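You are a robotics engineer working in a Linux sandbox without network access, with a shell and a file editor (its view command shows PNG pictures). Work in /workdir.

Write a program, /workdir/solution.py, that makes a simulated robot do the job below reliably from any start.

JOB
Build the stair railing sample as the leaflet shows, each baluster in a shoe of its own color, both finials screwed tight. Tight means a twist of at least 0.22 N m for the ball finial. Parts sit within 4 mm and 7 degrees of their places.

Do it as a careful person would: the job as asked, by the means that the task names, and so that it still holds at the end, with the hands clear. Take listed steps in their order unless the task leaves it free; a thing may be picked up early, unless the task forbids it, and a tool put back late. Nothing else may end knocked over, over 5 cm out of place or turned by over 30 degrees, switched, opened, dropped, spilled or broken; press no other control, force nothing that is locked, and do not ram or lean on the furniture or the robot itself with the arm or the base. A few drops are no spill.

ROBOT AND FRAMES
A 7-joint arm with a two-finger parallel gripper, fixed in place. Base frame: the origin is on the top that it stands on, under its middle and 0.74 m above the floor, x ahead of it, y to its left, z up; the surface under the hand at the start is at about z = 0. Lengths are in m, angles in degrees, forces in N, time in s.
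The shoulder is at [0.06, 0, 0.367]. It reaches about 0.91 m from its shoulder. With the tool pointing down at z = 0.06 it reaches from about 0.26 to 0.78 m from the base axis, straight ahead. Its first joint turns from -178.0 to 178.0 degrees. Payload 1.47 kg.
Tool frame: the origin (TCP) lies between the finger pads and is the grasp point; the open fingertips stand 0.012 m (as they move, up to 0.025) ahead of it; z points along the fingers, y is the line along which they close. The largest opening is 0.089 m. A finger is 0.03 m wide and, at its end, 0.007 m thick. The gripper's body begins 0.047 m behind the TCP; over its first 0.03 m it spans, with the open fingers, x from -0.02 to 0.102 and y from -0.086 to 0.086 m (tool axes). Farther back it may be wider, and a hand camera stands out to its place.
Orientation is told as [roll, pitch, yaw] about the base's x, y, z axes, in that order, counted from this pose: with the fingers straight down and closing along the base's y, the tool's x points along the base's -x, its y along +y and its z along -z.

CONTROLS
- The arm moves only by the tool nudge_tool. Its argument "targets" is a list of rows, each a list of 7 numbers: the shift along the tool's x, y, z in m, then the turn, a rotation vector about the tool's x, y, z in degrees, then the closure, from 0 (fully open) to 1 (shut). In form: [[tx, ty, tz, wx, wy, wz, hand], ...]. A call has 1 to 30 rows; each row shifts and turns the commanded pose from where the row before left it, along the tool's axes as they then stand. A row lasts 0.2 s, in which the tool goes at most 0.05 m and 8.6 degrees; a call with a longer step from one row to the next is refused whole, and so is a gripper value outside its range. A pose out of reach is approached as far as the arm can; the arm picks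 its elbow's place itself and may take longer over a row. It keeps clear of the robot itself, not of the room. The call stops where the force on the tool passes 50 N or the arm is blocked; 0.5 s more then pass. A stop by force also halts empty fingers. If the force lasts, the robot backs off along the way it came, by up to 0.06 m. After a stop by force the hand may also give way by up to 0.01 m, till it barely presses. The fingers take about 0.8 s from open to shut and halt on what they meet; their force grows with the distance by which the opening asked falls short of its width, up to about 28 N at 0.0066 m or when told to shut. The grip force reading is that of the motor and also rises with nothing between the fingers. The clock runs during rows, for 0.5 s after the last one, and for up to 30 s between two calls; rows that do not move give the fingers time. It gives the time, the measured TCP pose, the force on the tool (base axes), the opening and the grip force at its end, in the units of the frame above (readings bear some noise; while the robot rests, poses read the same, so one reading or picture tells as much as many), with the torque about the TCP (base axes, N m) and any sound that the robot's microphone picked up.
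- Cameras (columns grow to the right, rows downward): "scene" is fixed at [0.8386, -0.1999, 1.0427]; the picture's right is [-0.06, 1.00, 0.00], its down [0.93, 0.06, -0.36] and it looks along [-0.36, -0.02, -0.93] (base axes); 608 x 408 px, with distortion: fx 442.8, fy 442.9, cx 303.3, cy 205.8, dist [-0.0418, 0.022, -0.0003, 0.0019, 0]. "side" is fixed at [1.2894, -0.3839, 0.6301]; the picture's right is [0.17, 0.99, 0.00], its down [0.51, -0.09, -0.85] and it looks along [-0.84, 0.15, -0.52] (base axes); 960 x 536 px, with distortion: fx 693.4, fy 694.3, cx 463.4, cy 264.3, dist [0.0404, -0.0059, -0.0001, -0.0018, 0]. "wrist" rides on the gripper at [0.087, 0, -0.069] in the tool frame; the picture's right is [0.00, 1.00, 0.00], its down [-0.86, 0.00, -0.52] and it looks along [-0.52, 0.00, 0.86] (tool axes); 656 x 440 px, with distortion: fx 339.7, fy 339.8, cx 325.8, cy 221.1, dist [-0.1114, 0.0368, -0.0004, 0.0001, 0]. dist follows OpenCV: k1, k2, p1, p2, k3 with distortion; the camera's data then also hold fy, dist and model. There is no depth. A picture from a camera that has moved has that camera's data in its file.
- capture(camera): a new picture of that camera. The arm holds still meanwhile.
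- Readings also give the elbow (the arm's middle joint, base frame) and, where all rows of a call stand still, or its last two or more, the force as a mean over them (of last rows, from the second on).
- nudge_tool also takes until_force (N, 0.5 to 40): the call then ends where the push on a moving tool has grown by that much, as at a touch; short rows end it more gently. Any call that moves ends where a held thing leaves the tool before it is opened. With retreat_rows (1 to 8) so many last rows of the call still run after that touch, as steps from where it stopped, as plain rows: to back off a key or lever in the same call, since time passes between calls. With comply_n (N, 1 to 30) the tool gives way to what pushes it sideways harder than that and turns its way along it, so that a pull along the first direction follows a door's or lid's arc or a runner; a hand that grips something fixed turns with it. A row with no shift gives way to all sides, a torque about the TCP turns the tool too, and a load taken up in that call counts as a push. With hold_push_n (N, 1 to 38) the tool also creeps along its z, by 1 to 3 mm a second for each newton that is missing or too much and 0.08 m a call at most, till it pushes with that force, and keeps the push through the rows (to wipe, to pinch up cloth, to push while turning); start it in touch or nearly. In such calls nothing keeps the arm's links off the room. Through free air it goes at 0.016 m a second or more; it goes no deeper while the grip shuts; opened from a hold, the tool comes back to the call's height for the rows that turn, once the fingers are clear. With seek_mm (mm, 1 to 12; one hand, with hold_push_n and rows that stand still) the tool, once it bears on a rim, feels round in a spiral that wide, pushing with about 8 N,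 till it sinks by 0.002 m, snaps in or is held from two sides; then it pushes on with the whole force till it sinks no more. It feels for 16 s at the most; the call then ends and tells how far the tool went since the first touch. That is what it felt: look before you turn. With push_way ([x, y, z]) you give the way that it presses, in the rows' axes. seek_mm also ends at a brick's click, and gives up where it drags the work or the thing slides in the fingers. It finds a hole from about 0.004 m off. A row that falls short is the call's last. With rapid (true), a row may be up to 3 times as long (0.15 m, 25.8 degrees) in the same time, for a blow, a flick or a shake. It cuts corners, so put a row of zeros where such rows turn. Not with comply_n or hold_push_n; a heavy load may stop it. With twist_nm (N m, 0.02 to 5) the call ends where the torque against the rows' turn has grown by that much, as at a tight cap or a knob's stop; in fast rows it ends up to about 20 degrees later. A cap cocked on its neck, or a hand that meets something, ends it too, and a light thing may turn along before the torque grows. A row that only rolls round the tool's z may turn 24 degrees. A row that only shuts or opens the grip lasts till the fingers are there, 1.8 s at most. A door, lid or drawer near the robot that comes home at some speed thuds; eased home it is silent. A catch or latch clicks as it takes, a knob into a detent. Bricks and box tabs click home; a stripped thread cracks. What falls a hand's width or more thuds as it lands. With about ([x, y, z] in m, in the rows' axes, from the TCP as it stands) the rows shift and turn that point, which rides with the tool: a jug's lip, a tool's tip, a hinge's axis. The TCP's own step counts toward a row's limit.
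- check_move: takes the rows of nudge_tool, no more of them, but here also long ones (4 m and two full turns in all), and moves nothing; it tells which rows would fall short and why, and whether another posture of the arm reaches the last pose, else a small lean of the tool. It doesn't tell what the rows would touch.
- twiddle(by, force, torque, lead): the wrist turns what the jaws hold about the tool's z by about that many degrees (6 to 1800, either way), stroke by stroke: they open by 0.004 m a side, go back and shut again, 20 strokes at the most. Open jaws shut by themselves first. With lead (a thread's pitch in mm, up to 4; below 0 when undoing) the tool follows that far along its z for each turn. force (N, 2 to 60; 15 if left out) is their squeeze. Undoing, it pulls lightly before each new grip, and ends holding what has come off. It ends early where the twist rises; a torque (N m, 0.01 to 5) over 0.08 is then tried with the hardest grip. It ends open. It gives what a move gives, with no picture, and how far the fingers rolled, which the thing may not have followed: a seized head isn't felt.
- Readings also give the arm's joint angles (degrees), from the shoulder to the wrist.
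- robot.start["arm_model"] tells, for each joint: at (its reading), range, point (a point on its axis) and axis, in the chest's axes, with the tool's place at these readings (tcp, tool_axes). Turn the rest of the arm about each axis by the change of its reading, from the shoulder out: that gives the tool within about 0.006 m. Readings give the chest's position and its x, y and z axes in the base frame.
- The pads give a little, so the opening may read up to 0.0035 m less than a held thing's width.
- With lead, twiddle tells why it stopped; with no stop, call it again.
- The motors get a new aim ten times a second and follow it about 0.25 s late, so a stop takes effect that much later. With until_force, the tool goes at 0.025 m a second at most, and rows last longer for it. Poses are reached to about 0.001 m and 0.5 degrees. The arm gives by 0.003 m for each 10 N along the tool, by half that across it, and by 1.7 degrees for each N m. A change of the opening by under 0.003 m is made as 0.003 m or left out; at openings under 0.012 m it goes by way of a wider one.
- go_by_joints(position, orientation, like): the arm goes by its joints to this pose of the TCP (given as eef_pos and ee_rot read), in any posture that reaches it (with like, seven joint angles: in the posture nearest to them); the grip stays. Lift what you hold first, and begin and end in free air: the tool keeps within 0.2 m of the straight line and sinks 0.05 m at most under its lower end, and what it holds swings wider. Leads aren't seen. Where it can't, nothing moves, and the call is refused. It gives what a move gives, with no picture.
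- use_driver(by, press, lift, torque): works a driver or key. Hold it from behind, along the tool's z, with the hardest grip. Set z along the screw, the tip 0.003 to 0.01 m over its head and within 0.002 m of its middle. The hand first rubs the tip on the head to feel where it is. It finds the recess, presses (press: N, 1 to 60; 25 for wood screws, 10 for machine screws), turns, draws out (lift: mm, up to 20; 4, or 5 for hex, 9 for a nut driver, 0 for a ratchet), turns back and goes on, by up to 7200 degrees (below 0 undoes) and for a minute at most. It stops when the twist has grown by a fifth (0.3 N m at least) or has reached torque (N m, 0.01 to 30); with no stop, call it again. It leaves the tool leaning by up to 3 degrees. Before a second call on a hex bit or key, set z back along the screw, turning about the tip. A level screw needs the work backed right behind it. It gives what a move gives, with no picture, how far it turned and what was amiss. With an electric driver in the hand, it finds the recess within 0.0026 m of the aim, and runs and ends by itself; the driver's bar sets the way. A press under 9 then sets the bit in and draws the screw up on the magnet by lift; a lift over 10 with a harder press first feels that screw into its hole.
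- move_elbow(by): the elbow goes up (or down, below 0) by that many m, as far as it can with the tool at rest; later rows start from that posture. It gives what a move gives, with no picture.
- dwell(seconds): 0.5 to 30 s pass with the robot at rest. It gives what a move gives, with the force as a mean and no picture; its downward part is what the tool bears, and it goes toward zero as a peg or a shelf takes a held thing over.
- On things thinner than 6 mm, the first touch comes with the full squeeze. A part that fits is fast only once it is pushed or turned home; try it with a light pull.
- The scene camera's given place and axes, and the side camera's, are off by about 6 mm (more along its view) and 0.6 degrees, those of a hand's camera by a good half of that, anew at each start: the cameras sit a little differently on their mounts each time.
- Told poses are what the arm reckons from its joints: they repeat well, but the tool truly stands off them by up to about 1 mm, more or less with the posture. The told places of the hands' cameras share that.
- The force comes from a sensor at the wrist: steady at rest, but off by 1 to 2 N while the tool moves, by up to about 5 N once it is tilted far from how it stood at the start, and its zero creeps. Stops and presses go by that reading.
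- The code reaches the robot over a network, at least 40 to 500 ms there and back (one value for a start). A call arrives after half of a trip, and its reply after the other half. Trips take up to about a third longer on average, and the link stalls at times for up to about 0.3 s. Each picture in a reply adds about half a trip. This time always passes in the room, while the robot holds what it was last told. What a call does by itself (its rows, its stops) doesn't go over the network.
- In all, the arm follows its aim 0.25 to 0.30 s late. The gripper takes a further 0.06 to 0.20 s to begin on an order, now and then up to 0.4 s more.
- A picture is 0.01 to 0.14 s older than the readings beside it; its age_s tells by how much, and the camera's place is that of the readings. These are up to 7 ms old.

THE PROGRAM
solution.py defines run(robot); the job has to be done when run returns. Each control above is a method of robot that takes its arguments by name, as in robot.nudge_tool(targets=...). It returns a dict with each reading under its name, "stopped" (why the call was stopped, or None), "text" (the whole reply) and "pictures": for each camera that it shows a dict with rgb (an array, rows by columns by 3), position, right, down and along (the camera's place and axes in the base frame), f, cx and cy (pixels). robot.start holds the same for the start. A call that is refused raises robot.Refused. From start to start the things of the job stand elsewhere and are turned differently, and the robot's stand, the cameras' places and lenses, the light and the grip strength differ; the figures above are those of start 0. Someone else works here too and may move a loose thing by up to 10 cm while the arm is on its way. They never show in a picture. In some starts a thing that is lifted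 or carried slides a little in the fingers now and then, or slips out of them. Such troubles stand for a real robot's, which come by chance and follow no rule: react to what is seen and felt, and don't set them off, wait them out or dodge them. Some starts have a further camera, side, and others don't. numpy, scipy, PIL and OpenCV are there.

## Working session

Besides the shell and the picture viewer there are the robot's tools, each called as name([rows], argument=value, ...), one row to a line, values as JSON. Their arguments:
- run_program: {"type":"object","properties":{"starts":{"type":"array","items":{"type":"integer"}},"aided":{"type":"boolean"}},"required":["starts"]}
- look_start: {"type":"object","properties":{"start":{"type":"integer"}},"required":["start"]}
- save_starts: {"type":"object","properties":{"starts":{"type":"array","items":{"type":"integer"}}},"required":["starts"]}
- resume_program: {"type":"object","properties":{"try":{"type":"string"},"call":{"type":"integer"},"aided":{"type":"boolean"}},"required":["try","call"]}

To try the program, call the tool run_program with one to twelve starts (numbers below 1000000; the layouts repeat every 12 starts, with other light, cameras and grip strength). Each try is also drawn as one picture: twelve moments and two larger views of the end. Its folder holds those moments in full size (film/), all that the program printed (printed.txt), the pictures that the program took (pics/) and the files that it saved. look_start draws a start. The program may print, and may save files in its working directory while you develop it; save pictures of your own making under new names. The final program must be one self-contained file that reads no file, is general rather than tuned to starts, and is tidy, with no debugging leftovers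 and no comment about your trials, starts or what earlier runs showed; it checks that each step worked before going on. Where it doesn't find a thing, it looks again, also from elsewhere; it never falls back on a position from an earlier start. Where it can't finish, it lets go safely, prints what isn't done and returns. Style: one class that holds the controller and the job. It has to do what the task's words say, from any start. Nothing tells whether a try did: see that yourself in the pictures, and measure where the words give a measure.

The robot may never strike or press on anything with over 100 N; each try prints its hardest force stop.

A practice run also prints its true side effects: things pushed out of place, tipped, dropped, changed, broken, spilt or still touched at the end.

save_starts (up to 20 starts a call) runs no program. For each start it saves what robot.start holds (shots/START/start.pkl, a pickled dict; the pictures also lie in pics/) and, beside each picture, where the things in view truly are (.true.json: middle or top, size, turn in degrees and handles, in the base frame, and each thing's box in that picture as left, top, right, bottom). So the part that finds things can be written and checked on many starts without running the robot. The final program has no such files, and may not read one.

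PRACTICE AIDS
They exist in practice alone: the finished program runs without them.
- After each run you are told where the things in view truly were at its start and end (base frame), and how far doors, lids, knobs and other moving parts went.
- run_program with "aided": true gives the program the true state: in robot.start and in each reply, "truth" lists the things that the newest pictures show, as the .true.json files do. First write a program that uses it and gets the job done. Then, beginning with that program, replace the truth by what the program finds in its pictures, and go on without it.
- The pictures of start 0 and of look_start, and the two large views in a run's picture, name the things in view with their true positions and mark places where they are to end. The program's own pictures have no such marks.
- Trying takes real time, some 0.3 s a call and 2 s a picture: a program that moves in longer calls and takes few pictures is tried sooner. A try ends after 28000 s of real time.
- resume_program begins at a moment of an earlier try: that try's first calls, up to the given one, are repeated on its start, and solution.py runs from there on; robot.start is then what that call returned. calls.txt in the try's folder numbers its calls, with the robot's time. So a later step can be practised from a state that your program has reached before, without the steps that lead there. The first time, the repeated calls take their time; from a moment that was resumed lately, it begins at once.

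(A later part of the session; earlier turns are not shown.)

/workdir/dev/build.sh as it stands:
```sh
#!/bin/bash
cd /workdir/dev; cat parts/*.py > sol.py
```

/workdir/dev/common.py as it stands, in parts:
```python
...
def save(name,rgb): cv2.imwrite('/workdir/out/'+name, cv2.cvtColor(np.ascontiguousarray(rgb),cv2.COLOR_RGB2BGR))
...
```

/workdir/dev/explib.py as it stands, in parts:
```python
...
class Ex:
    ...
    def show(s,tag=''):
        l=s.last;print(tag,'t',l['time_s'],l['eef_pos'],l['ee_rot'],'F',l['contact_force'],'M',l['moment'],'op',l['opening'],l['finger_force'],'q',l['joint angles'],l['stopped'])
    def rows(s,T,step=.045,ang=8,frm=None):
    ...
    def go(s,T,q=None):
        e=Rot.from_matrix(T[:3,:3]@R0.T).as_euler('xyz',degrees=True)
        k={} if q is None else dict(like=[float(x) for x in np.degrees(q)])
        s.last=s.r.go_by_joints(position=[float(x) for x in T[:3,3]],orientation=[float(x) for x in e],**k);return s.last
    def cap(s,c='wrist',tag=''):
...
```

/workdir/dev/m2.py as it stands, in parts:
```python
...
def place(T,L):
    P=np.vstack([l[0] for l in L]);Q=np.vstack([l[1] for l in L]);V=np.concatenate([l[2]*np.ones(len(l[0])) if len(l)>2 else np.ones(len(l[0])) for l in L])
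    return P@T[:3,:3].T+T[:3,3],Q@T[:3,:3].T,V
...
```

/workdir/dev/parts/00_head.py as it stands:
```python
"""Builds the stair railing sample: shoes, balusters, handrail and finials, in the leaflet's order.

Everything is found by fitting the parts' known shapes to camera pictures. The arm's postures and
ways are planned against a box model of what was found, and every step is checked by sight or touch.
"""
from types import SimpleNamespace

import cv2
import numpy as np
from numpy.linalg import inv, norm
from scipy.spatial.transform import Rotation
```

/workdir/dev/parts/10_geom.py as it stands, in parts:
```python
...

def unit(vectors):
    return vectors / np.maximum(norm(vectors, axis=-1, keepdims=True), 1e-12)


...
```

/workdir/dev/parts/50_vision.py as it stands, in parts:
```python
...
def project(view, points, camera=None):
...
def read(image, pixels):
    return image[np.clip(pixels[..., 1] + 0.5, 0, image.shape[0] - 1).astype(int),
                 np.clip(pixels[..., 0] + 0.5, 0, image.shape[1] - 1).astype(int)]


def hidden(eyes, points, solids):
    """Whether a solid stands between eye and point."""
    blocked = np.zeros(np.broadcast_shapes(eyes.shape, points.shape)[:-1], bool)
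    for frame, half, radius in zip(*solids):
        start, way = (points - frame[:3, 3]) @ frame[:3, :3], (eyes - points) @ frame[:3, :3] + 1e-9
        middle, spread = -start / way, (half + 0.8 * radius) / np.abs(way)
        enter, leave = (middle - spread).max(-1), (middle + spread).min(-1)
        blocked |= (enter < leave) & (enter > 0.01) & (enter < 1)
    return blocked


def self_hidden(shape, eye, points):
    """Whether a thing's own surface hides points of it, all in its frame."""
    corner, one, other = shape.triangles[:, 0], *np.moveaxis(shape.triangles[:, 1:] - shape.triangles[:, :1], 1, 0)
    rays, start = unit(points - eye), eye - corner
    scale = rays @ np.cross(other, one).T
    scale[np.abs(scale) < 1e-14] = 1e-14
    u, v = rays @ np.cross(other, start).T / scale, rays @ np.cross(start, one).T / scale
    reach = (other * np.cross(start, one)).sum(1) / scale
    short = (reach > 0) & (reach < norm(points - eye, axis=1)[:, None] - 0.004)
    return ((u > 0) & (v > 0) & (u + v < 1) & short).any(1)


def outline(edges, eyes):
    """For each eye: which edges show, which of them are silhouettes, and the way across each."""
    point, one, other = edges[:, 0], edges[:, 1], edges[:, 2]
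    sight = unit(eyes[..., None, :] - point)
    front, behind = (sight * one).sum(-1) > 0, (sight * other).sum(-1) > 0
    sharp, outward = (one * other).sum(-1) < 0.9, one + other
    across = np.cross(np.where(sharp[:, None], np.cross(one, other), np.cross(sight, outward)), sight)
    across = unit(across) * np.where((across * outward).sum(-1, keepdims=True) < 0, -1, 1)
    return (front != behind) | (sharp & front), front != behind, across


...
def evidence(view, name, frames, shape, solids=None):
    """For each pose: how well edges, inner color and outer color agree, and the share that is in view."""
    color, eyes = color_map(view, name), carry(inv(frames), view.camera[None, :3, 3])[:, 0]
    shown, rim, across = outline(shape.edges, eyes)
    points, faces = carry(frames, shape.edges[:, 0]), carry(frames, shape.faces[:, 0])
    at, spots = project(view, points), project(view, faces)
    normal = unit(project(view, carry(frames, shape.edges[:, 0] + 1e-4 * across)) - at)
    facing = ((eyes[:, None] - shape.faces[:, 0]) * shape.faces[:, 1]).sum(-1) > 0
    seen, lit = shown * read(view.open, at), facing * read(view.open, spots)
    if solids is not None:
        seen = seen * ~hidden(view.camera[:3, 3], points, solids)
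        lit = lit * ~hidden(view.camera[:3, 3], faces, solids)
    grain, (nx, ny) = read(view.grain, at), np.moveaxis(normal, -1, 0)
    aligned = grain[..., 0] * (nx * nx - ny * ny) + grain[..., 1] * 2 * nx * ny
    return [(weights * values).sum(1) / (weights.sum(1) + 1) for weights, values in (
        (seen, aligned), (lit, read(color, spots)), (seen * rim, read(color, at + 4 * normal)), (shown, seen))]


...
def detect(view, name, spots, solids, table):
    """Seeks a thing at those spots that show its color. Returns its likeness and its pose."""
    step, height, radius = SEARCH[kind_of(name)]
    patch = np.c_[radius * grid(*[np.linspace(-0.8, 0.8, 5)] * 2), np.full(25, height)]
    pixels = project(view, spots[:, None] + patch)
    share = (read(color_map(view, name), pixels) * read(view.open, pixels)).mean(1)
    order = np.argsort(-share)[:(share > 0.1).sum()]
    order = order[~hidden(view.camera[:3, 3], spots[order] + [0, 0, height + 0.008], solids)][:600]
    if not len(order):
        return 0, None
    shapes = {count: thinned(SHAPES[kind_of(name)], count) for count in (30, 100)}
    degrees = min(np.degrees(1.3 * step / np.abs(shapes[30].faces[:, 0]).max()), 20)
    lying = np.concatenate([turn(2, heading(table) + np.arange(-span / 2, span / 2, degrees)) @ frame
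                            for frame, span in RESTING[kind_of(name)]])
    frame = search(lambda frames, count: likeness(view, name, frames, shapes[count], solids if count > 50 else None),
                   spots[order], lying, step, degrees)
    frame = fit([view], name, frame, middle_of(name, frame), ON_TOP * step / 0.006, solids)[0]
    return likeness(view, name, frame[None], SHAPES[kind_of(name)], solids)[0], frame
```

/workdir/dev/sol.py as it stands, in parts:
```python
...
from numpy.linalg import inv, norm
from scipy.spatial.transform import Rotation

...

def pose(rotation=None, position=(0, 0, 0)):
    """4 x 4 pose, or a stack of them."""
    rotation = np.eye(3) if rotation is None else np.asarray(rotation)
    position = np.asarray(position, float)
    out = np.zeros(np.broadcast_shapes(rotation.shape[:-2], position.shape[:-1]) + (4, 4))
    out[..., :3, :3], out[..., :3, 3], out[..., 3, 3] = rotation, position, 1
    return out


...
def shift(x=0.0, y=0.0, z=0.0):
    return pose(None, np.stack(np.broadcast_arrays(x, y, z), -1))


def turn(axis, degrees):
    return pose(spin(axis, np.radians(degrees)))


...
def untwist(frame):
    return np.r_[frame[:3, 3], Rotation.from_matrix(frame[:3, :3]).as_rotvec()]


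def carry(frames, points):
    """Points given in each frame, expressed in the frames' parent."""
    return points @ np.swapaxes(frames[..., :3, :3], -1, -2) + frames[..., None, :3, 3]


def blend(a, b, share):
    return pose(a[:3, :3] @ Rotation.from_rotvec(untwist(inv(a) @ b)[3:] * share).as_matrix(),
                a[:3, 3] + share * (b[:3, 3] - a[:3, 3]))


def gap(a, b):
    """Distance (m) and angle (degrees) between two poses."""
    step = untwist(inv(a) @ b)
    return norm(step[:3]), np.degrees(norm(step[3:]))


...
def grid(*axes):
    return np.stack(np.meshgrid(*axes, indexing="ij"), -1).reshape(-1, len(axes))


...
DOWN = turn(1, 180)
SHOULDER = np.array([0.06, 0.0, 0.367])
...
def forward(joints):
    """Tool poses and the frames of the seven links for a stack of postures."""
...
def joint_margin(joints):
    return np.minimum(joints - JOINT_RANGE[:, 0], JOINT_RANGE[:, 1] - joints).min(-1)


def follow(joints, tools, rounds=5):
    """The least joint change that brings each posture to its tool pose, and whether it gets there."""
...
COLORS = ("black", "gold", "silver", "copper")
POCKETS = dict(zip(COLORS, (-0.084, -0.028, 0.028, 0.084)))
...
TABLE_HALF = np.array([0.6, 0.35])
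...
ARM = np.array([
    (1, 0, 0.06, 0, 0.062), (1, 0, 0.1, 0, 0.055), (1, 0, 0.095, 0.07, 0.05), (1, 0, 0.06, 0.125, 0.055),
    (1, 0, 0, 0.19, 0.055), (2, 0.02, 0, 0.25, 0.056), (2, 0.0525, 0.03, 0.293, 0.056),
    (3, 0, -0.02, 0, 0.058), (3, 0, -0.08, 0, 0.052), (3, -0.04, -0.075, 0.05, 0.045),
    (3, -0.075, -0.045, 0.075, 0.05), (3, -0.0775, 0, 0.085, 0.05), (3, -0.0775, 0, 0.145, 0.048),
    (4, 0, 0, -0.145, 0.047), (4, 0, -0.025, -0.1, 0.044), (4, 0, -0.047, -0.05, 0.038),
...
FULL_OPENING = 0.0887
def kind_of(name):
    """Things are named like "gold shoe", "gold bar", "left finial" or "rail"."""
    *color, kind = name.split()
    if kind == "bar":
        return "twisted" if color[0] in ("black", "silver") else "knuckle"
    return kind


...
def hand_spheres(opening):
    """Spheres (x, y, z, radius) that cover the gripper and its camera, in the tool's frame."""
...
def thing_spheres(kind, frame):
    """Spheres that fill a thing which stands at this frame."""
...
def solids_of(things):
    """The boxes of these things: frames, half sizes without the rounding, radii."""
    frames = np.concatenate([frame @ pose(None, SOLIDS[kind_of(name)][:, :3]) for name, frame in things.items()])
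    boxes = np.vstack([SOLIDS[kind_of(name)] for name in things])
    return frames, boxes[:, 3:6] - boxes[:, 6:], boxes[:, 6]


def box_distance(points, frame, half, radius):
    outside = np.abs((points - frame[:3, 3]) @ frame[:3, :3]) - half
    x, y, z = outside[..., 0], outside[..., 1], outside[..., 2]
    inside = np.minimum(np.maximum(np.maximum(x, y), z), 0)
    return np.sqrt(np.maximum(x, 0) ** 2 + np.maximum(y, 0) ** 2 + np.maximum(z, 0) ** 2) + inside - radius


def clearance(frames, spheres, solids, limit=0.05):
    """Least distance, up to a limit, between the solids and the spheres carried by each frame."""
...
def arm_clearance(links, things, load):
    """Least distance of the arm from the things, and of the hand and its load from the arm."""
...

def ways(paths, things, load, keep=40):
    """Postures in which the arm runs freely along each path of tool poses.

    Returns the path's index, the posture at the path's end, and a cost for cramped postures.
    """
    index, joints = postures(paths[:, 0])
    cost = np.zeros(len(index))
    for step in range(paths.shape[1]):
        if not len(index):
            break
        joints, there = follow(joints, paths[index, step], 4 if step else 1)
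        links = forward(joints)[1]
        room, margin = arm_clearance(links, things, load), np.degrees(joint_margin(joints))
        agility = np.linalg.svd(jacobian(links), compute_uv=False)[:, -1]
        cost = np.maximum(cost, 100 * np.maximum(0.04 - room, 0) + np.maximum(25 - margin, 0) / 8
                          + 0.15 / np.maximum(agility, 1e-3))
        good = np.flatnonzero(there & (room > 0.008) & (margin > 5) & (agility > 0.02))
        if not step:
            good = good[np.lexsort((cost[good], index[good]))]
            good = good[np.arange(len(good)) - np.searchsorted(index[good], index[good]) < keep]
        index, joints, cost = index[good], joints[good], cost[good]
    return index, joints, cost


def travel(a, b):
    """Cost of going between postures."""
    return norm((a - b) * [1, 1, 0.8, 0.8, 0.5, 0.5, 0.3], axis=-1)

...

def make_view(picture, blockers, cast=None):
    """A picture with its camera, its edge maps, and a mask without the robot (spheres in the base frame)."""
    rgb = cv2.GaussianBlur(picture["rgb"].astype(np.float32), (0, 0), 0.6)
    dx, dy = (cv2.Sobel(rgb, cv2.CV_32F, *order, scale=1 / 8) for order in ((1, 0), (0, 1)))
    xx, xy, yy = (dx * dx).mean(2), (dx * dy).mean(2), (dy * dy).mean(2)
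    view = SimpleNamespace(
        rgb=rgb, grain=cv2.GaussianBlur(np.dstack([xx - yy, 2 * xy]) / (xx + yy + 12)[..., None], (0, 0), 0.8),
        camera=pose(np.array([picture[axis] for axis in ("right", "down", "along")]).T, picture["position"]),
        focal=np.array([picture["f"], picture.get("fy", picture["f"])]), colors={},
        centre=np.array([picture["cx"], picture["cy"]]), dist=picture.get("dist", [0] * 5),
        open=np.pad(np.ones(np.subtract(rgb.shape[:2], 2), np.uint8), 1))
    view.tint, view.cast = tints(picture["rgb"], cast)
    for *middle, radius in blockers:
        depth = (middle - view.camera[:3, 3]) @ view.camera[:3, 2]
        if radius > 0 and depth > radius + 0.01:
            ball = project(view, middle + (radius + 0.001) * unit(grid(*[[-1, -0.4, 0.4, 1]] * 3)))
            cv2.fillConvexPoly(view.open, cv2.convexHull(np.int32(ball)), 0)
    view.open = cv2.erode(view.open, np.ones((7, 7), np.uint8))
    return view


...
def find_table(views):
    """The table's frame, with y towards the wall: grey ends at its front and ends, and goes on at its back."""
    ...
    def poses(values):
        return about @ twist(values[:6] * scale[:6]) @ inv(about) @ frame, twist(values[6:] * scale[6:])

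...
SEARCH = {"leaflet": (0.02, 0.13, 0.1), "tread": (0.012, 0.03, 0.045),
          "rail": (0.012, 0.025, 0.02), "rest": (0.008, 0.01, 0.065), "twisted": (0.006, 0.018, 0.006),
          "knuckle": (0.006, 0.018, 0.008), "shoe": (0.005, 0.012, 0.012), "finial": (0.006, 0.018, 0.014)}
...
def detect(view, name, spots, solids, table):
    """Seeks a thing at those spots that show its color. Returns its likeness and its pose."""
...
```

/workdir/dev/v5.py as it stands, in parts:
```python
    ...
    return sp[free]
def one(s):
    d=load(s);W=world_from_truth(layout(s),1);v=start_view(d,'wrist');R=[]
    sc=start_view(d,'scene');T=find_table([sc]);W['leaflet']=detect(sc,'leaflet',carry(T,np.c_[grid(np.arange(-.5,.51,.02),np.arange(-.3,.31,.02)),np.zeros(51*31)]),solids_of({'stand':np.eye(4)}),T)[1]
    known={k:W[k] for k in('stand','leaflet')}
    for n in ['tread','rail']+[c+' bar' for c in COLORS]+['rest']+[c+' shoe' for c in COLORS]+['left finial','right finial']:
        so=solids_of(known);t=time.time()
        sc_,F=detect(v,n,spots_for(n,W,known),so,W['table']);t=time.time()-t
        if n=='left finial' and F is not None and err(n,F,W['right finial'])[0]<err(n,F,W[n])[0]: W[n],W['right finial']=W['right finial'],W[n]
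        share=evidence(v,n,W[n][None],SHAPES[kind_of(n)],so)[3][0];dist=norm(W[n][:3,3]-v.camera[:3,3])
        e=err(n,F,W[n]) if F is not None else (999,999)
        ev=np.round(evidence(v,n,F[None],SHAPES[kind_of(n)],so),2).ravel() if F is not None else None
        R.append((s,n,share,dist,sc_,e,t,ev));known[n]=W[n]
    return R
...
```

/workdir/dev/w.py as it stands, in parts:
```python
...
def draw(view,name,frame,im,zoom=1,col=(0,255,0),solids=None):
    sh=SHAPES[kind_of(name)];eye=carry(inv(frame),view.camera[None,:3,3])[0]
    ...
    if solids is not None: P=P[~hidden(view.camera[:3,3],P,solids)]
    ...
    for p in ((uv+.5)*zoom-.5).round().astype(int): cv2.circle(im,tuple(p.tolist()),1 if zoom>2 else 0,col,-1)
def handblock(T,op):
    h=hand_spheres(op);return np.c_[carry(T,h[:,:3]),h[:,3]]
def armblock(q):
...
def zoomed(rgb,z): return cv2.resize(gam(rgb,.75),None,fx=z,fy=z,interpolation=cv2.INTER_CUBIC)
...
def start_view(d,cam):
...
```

```bash
cd /workdir/dev; python - <<'E'
s=open('parts/50_vision.py').read()
a=s.index('def hidden(');b=s.index('def self_hidden')
s=s[:a]+'''def hidden(eyes, points, solids):
    """Whether a solid stands between eye and point."""
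    points, eyes = np.broadcast_arrays(points, eyes)
    starts, ways = np.float32(points.reshape(-1, 3).T), np.float32((eyes - points).reshape(-1, 3).T)
    blocked = np.zeros(starts.shape[1], bool)
    for frame, half, radius in zip(np.float32(solids[0]), np.float32(solids[1]), np.float32(solids[2])):
        pace = 1 / (frame[:3, :3].T @ ways + 1e-9)
        middle, spread = frame[:3, :3].T @ (frame[:3, 3:] - starts) * pace, (half + 0.8 * radius)[:, None] * abs(pace)
        enter, leave = (middle - spread).max(0), (middle + spread).min(0)
        blocked |= (enter < leave) & (enter > 0.01) & (enter < 1)
    return blocked.reshape(points.shape[:-1])


'''+s[b:]
s=s.replace('(sight * one).sum(-1) > 0, (sight * other).sum(-1) > 0','dot(sight, one) > 0, dot(sight, other) > 0').replace('(one * other).sum(-1) < 0.9','dot(one, other) < 0.9').replace('np.where((across * outward).sum(-1, keepdims=True) < 0, -1, 1)','np.where(dot(across, outward) < 0, -1, 1)[..., None]').replace('((eyes[:, None] - shape.faces[:, 0]) * shape.faces[:, 1]).sum(-1) > 0','dot(eyes[:, None] - shape.faces[:, 0], shape.faces[:, 1]) > 0')
s=s.replace("shapes[count], solids if count > 50 else None)","shapes[count], solids if len(frames) < 300 else None)")
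open('parts/50_vision.py','w').write(s)
s=open('parts/10_geom.py').read()
s=s.replace('''def unit(vectors):
    return vectors / np.maximum(norm(vectors, axis=-1, keepdims=True), 1e-12)''','''def dot(a, b):
    return np.einsum("...i,...i", a, b)


def unit(vectors):
    return vectors / np.sqrt(dot(vectors, vectors) + 1e-30)[..., None]''')
open('parts/10_geom.py','w').write(s)
s=open('v5.py').read()
s=s.replace("def one(s):","def one(s,show=False):").replace("R.append((s,n,","""if show and F is not None: draw(v,n,F,show[0],2,(0,255,0) if e[0]<15 else (255,0,0));cv2.putText(show[0],n+' %.2f'%sc_,tuple((project(v,F[:3,3])*2).astype(int).tolist()),0,.5,(0,0,255),1)
        R.append((s,n,""").replace("v=start_view(d,'wrist');R=[]","v=start_view(d,'wrist');R=[]\n    if show: show[0]=zoomed(d['pictures']['wrist']['rgb'],2)")
open('v5.py','w').write(s)
E
sh build.sh; OMP_NUM_THREADS=1 OPENBLAS_NUM_THREADS=1 timeout 300 python - <<'E'
from v5 import *
im=[0];R=one(0,im)
for r in R: print(r[1],'share %.2f d %.2f score %.2f'%r[2:5],np.round(r[5],1),'t %.1f'%r[6],r[7])
save('a.png',im[0])
E
```

```text
tread share 0.50 d 0.47 score 0.74 [248.1   3.5] t 0.8 [0.11 0.62 0.06 0.89]
rail share 1.00 d 0.50 score 1.03 [3.8 0.7] t 1.3 [0.34 0.68 0.22 1.  ]
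black bar share 0.92 d 0.62 score 1.35 [313.3  13.6] t 1.4 [0.49 0.96 0.5  1.  ]
gold bar share 0.92 d 0.66 score 1.44 [3.1 0.1] t 0.4 [0.33 0.98 0.05 0.92]
silver bar share 0.85 d 0.69 score 0.90 [253.8  86.6] t 1.5 [0.28 0.74 0.37 0.81]
copper bar share 0.64 d 0.59 score 1.05 [3.2 0.7] t 0.4 [0.34 0.67 0.04 0.64]
rest share 0.52 d 0.65 score 0.45 [178.3  17.2] t 0.4 [0.05 0.48 0.14 0.96]
black shoe share 1.00 d 0.46 score 1.24 [706.9  91.1] t 0.5 [0.7  0.73 0.05 0.5 ]
gold shoe share 0.00 d 0.46 score 0.77 [631.3   5.8] t 0.3 [0.27 0.61 0.16 0.6 ]
silver shoe share 0.00 d 0.47 score 0.94 [884.5  90. ] t 0.5 [0.24 0.98 0.57 0.99]
copper shoe share 1.00 d 0.44 score 1.49 [4.1 0.3] t 0.3 [0.47 0.88 0.13 1.  ]
left finial share 0.99 d 0.43 score 1.55 [2.8 0.2] t 2.0 [0.52 0.81 0.06 0.99]
right finial share 0.00 d 0.55 score 0.58 [545.2 153. ] t 1.9 [0.3  0.14 0.   0.88]
```

View /workdir/out/a.png

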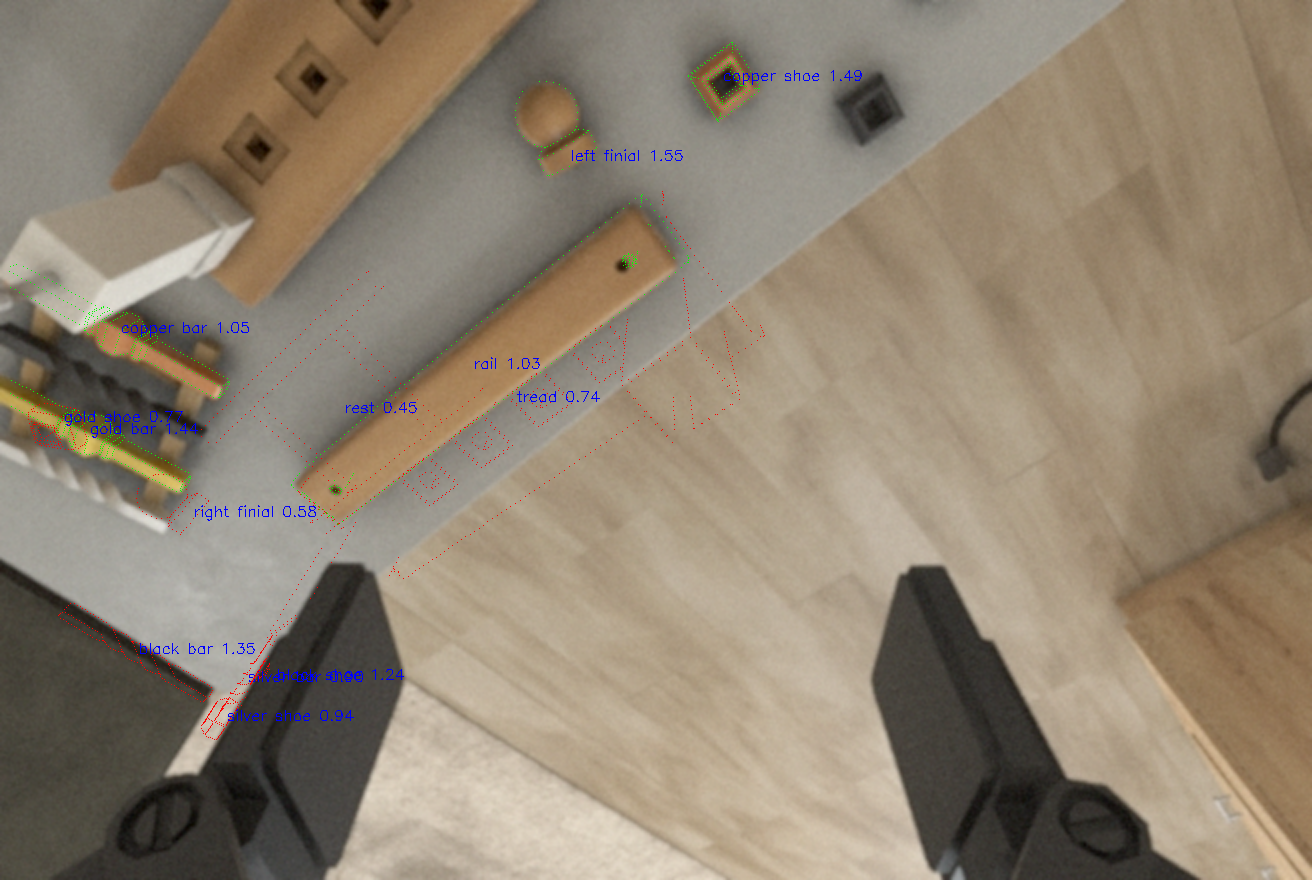

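```bash
cd /workdir/dev; python - <<'E'
s=open('parts/50_vision.py').read()
s=s.replace('''def make_view(picture, blockers, cast=None):
    """A picture with its camera, its edge maps, and a mask without the robot (spheres in the base frame)."""''','''def make_view(picture, blockers, mount=np.eye(4), cast=None):
    """A picture with its camera, its edge maps, and a mask without the robot (spheres in the base frame)."""''')
s=s.replace('''        camera=pose(np.array([picture[axis] for axis in ("right", "down", "along")]).T, picture["position"]),
''','''        camera=pose(np.array([picture[axis] for axis in ("right", "down", "along")]).T, picture["position"]) @ mount,
''')
s=s.replace('''        if radius > 0 and depth > radius + 0.01:
            ball = project(view, middle + (radius + 0.001) * unit''','''        if depth > radius + 0.01:
            ball = project(view, middle + radius * unit''')
open('parts/50_vision.py','w').write(s)
s=open('w.py').read()
s=s.replace("def handblock(T,op):\n    h=hand_spheres(op);return np.c_[carry(T,h[:,:3]),h[:,3]]","def handblock(T,op,m=.005):\n    h=hand_spheres(op);return np.c_[carry(T,h[:,:3]),h[:,3]+m]")
open('w.py','w').write(s)
s=open('parts/40_plan.py').read()
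s=s.replace("def ways(paths, things, load, keep=40):","def ways(paths, things, load, keep=30):")
s+='''

def route(start, goal, room, rng):
    """Postures between which straight joint moves keep clear; room(postures) gives the clearance."""
    ends = np.array([start, goal])
    spare = np.minimum(room(ends) - 0.002, 0.7 * room(ends))

    def clear(joints):
        return room(joints) > np.minimum(0.025, (spare + 0.06 * travel(joints[:, None], ends)).min(1))

    def passable(a, b):
        line = np.linspace(a, b, 2 + int(np.abs(a - b).max() / 0.012))
        return clear(line[::8]).all() and clear(line).all()

    if passable(start, goal):
        return [goal]
    nodes, lifted, blocked, passed = [ends], ends, {(0, 1), (1, 0)}, set()
    for _ in range(5):
        lifted = follow(lifted, shift(z=0.05) @ forward(lifted)[0])[0]
        nodes.append(lifted[clear(lifted) & (joint_margin(lifted) > 0.05)])
    for spread in (0.2, 0.4, 0.7, 1.0, 1.4):
        guesses = start + rng.random((400, 1)) * (goal - start) + spread * rng.normal(size=(400, 7))
        guesses = guesses[joint_margin(guesses) > 0.1]
        nodes.append(guesses[room(guesses) > 0.03][:80])
        points = np.vstack(nodes)
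        lengths = travel(points[:, None], points) + 0.25 + 0.5 * forward(points)[0][:, 2, 3]
        lengths[tuple(np.array(list(blocked)).T)] = np.inf
        for _ in range(250):
            before = dijkstra(lengths, indices=0, return_predecessors=True)[1]
            hops = [(before[1], 1)]
            while hops[0][0] > 0:
                hops.insert(0, (before[hops[0][0]], hops[0][0]))
            if hops[0][0] < 0:
                break
            for a, b in hops:
                if (a, b) not in passed and not passable(points[a], points[b]):
                    blocked |= {(a, b), (b, a)}
                    lengths[a, b] = lengths[b, a] = np.inf
                    break
                passed.add((a, b))
            else:
                return [points[b] for _, b in hops]
    return None


def pieces(start, goal):
    """A straight joint move, cut until the tool stays near the chord of each piece."""
    track = forward(np.linspace(start, goal, 13))[0][:, :3, 3]
    bulge = norm(track - np.linspace(track[0], track[-1], 13), axis=1).max()
    if bulge < 0.1 and track[:, 2].min() > track[[0, -1], 2].min() - 0.025 and np.abs(goal - start).max() < 2:
        return [goal]
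    return pieces(start, (start + goal) / 2) + pieces((start + goal) / 2, goal)
'''
open('parts/40_plan.py','w').write(s)
s=open('parts/00_head.py').read()
s=s.replace("from scipy.spatial","from scipy.sparse.csgraph import dijkstra\nfrom scipy.spatial")
open('parts/00_head.py','w').write(s)
E
cat > parts/60_control.py <<'E'

# ---------------------------------------------------------------- the controller and the job

SHOES, BARS = [f"{color} shoe" for color in COLORS], [f"{color} bar" for color in COLORS]
FINIALS = ["first finial", "second finial"]
SURE = 1.0


class RailingBuilder:
    """Keeps track of the things, drives the arm among them, and builds the railing step by step.

    A step that does not work raises RuntimeError; the job then looks again and repeats it.
    """

    def __init__(self, robot):
        self.robot = robot
        self.rng = np.random.default_rng(0)
        self.things = {"stand": np.eye(4)}
        self.placed = []
        self.held, self.hold = None, None
        self.closure = 0.0
        self.mount, self.mount_doubt, self.cast = np.eye(4), 0.005, None
        self.note(robot.start)
        self.view = self.wrist_view(robot.start["pictures"]["wrist"])
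        self.eye = inv(self.tool) @ self.view.camera

    # ------------------------------------------------------------ moving

    def note(self, reply):
        self.reply, self.opening = reply, reply["opening"]
        self.tool = pose(Rotation.from_euler("xyz", reply["ee_rot"], degrees=True).as_matrix() @ DOWN[:3, :3],
                         reply["eef_pos"])
        self.joints = np.radians(reply["joint angles"])
        return reply["stopped"]

    def nudge(self, rows, **options):
        return self.note(self.robot.nudge_tool(
            targets=[[*map(float, row), float(self.closure)] for row in rows], **options))

    def glide(self, *targets, pace=0.02, **options):
        """Straight moves of the tool through these poses. Returns why the arm stopped, if it did."""
        rows, here = [], self.tool
        for target in targets:
            distance, angle = gap(here, target)
            count = int(max(distance / pace, angle / (250 * pace))) + 1
            frames = [blend(here, target, k / count) for k in range(count + 1)]
            rows += [untwist(inv(a) @ b) * [1, 1, 1, *[180 / np.pi] * 3] for a, b in zip(frames, frames[1:])]
            here = target
        rows += [] if options else [np.zeros(6)]
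        for start in range(0, len(rows), 30):
            stopped = self.nudge(rows[start:start + 30], **options)
            if stopped:
                return stopped
        return None

    def set_opening(self, opening):
        closure = float(np.clip(1 - opening / FULL_OPENING, 0, 1))
        if abs(closure - self.closure) > 0.005:
            self.closure = closure
            self.nudge([np.zeros(6)])

    def others(self, *names):
        return {name: frame for name, frame in self.things.items() if name not in names}

    def load(self):
        """The spheres of the hand and of what it holds."""
        hand = hand_spheres(self.opening)
        return np.vstack([hand, thing_spheres(kind_of(self.held), self.hold)]) if self.held else hand

    def go(self, goal):
        """Goes to a posture by a clear way, and keeps what it holds over the table where it can."""
        load, solids, table = self.load(), solids_of(self.things), inv(self.things["table"])

        def room(joints, over_table):
            tools, links = forward(joints)
            least = np.minimum(clearance(tools, load, solids), arm_clearance(links, self.things, load))
            inside = (TABLE_HALF - np.abs((table @ tools)[:, :2, 3])).min(1)
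            return np.minimum(least, inside) if over_table else least

        for over_table in (True, False) if self.held else (False,):
            stops = route(self.joints, goal, lambda joints: room(joints, over_table), self.rng)
            if stops:
                break
        else:
            raise RuntimeError("no clear way")
        for start, end in zip([self.joints] + stops, stops):
            for joints in pieces(start, end):
                tool = forward(joints)[0]
                angles = Rotation.from_matrix(tool[:3, :3] @ DOWN[:3, :3].T).as_euler("xyz", degrees=True)
                stopped = self.note(self.robot.go_by_joints(
                    position=tool[:3, 3].tolist(), orientation=angles.tolist(), like=np.degrees(joints).tolist()))
                if stopped:
                    raise RuntimeError(f"stopped on the way: {stopped}")
        self.nudge([np.zeros(6)])

    # ------------------------------------------------------------ seeing

    def hand_outline(self, margin):
        hand = hand_spheres(self.opening)
        return np.c_[carry(self.tool, hand[:, :3]), hand[:, 3] + margin]

    def wrist_view(self, picture):
        return make_view(picture, self.hand_outline(self.mount_doubt), self.mount, self.cast)

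    def room_view(self, picture):
        links = forward(self.joints)[1]
        arm = [(*carry(links[int(link)], np.array([middle]))[0], radius) for link, *middle, radius in ARM]
        return make_view(picture, np.vstack([self.hand_outline(0.01), arm, thing_spheres("stand", np.eye(4))]))

    def capture(self):
        self.view = self.wrist_view(self.robot.capture(camera="wrist")["pictures"]["wrist"])
        return self.view

    def screens(self, *names):
        """The solids that may hide these things."""
        things = self.others("table", *names)
        if self.held and self.held not in names:
            things[self.held] = self.tool @ self.hold
        return solids_of(things)

    def in_sight(self, cameras, points, solids):
        """Which points each of these places of the hand camera would show."""
        frame = cv2.erode(self.view.open, np.ones((41, 41), np.uint8))
        sight = points - cameras[:, None, :3, 3]
        pixels = project(self.view, carry(inv(cameras), points), np.eye(4))
        return ((read(frame, pixels) > 0) & (dot(sight, sight) < 0.56 ** 2) & (unit(sight)[..., 2] < -0.55)
                & ~hidden(cameras[:, None, :3, 3], points, solids))

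    def look(self, points, weights, distance, names=(), unlike=()):
        """Takes a picture from a place nearby that shows the most of these points, unlike earlier views."""
        count = 500
        targets = points[self.rng.choice(len(points), count, p=weights / weights.sum())]
        if np.ptp(points, axis=0).max() < distance:
            targets[:] = np.average(points, 0, weights)
        azimuth, roll = self.rng.uniform(0, 360, (2, count))
        cameras = (pose(None, targets) @ turn(2, azimuth) @ turn(1, 180 - self.rng.uniform(0, 45, count))
                   @ turn(2, roll) @ turn(0, -6) @ shift(z=-distance * self.rng.uniform(0.9, 1.2, count)))
        tools = cameras @ inv(self.eye)
        free = clearance(tools, self.load(), solids_of(self.things)) > 0.025
        cameras, tools = cameras[free], tools[free]
        shown = self.in_sight(cameras, points, self.screens(*names)) @ weights
        cost = 12 * (1 - shown / max(shown.max(), 1e-9))
        for view in unlike:
            cost += 2 * np.maximum(np.einsum("nij,ij->n", cameras[:, :3, :3], view.camera[:3, :3]) - 1, 0)
        for batch in np.array_split(np.argsort(cost), 4):
            index, joints, strain = ways(tools[batch, None], self.things, self.load(), 100)
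            if len(index):
                self.go(joints[np.argmin(cost[batch[index]] + strain + 1.5 * travel(joints, self.joints))])
                return self.capture()
        raise RuntimeError("no place to look from")

    def spots(self, step, margin, *names):
        """Places on the table, this far from its edges, where nothing else is known to be."""
        cells = grid(*[np.arange(margin - half, half - margin, step) for half in TABLE_HALF])
        spots = carry(self.things["table"], np.c_[cells, np.zeros(len(cells))])
        for box in zip(*solids_of(self.others("table", "rest", *names))):
            spots = spots[box_distance(spots + [0, 0, 0.012], *box) > 0.006]
        return spots

    def recognize(self, name, views, near=None, radius=0.0):
        """Seeks a thing in pictures, if asked only near a place. Notes it if it is surely there."""
        spots = self.spots(SEARCH[kind_of(name)][0], 0.03, name)
        if near is not None:
            spots = spots[norm(spots[:, :2] - near[:2], axis=1) < radius]
        score, frame = max((detect(view, name, spots, self.screens(name), self.things["table"]) for view in views),
                           key=lambda found: found[0])
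        if score > SURE:
            self.things[name] = frame
        return score > SURE
E
cat > parts/99_run.py <<'E'


def run(robot):
    RailingBuilder(robot).build()
E
sh build.sh
cat > dbg.py <<'E'
import sys,time,pickle
sys.path.insert(0,'/workdir/dev')
from sol import *
import sol
np.set_printoptions(precision=4,suppress=True,linewidth=200)
class Spy:
    """logs every call"""
    def __init__(s,r): s.r=r;s.start=r.start;s.Refused=r.Refused;s.n=0;s.verbose=True
    def __getattr__(s,k):
        def f(**a):
            s.n+=1
            try: r=getattr(s.r,k)(**a)
            except Exception as e: print('  #%d %s REFUSED %s'%(s.n,k,e));raise
            o={x:y for x,y in a.items() if x not in('targets','position','orientation','like','camera')}
            if k!='capture' and k!='check_move' and (s.verbose or r.get('stopped') or o):
                print('  #%d %s t%.0f p%s F%s M%s op%.4f ff%.0f %s %s'%(s.n,k[:5],r['time_s'],r['eef_pos'],r['contact_force'],r['moment'],r['opening'],r['finger_force'],o or '',r.get('stopped') or ''))
                if k=='twiddle' or 'seek_mm' in a: print('     TEXT',r['text'][:700].replace('\n',' | '))
            return r
        return f
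class Dev(RailingBuilder):
    def __init__(s,robot):
        s.log=[];super().__init__(Spy(robot))
    def wrist_view(s,p):
        s.log.append(dict(p=p,tool=s.tool,opening=s.opening,things=dict(s.things),held=s.held,hold=s.hold,mount=s.mount,cast=s.cast,n=s.robot.n,joints=s.joints))
        return super().wrist_view(p)
    def dump(s): pickle.dump(s.log,open('log.pkl','wb'))
E
cat > ../solution.py <<'E'
import sys;sys.path.insert(0,'/workdir/dev')
from dbg import *
def run(robot):
    b=Dev(robot);b.robot.verbose=False
    try:
        v=b.room_view(robot.start['pictures']['scene'])
        b.things['table']=find_table([v]);print('leaflet',b.recognize('leaflet',[v]))
        cells=b.spots(.03,.03)+[0,0,.015];w=np.ones(len(cells));w[norm(cells-SHOULDER*[1,1,0],axis=1)>.92]=0
        views=[]
        for k in range(5):
            t=time.process_time();views.append(b.look(cells,w+1e-9,.38))
            w[b.in_sight(views[-1].camera[None],cells,b.screens())[0]]*=.03
            print('view',k,'t',b.reply['time_s'],'cpu %.1f'%(time.process_time()-t),'unseen',(w==1).sum(),len(w))
            if k==2 or k>2 and 'tread' not in b.things: print('tread',b.recognize('tread',views))
        P=carry(b.things['tread'],grid(list(POCKETS.values()),[-.015,.015],[.032]));close=[]
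        for k in range(4): close.append(b.look(P,np.ones(8),.24,unlike=close));print('close',b.reply['time_s'])
    finally: b.dump()
E
```

```text
(no output)
```

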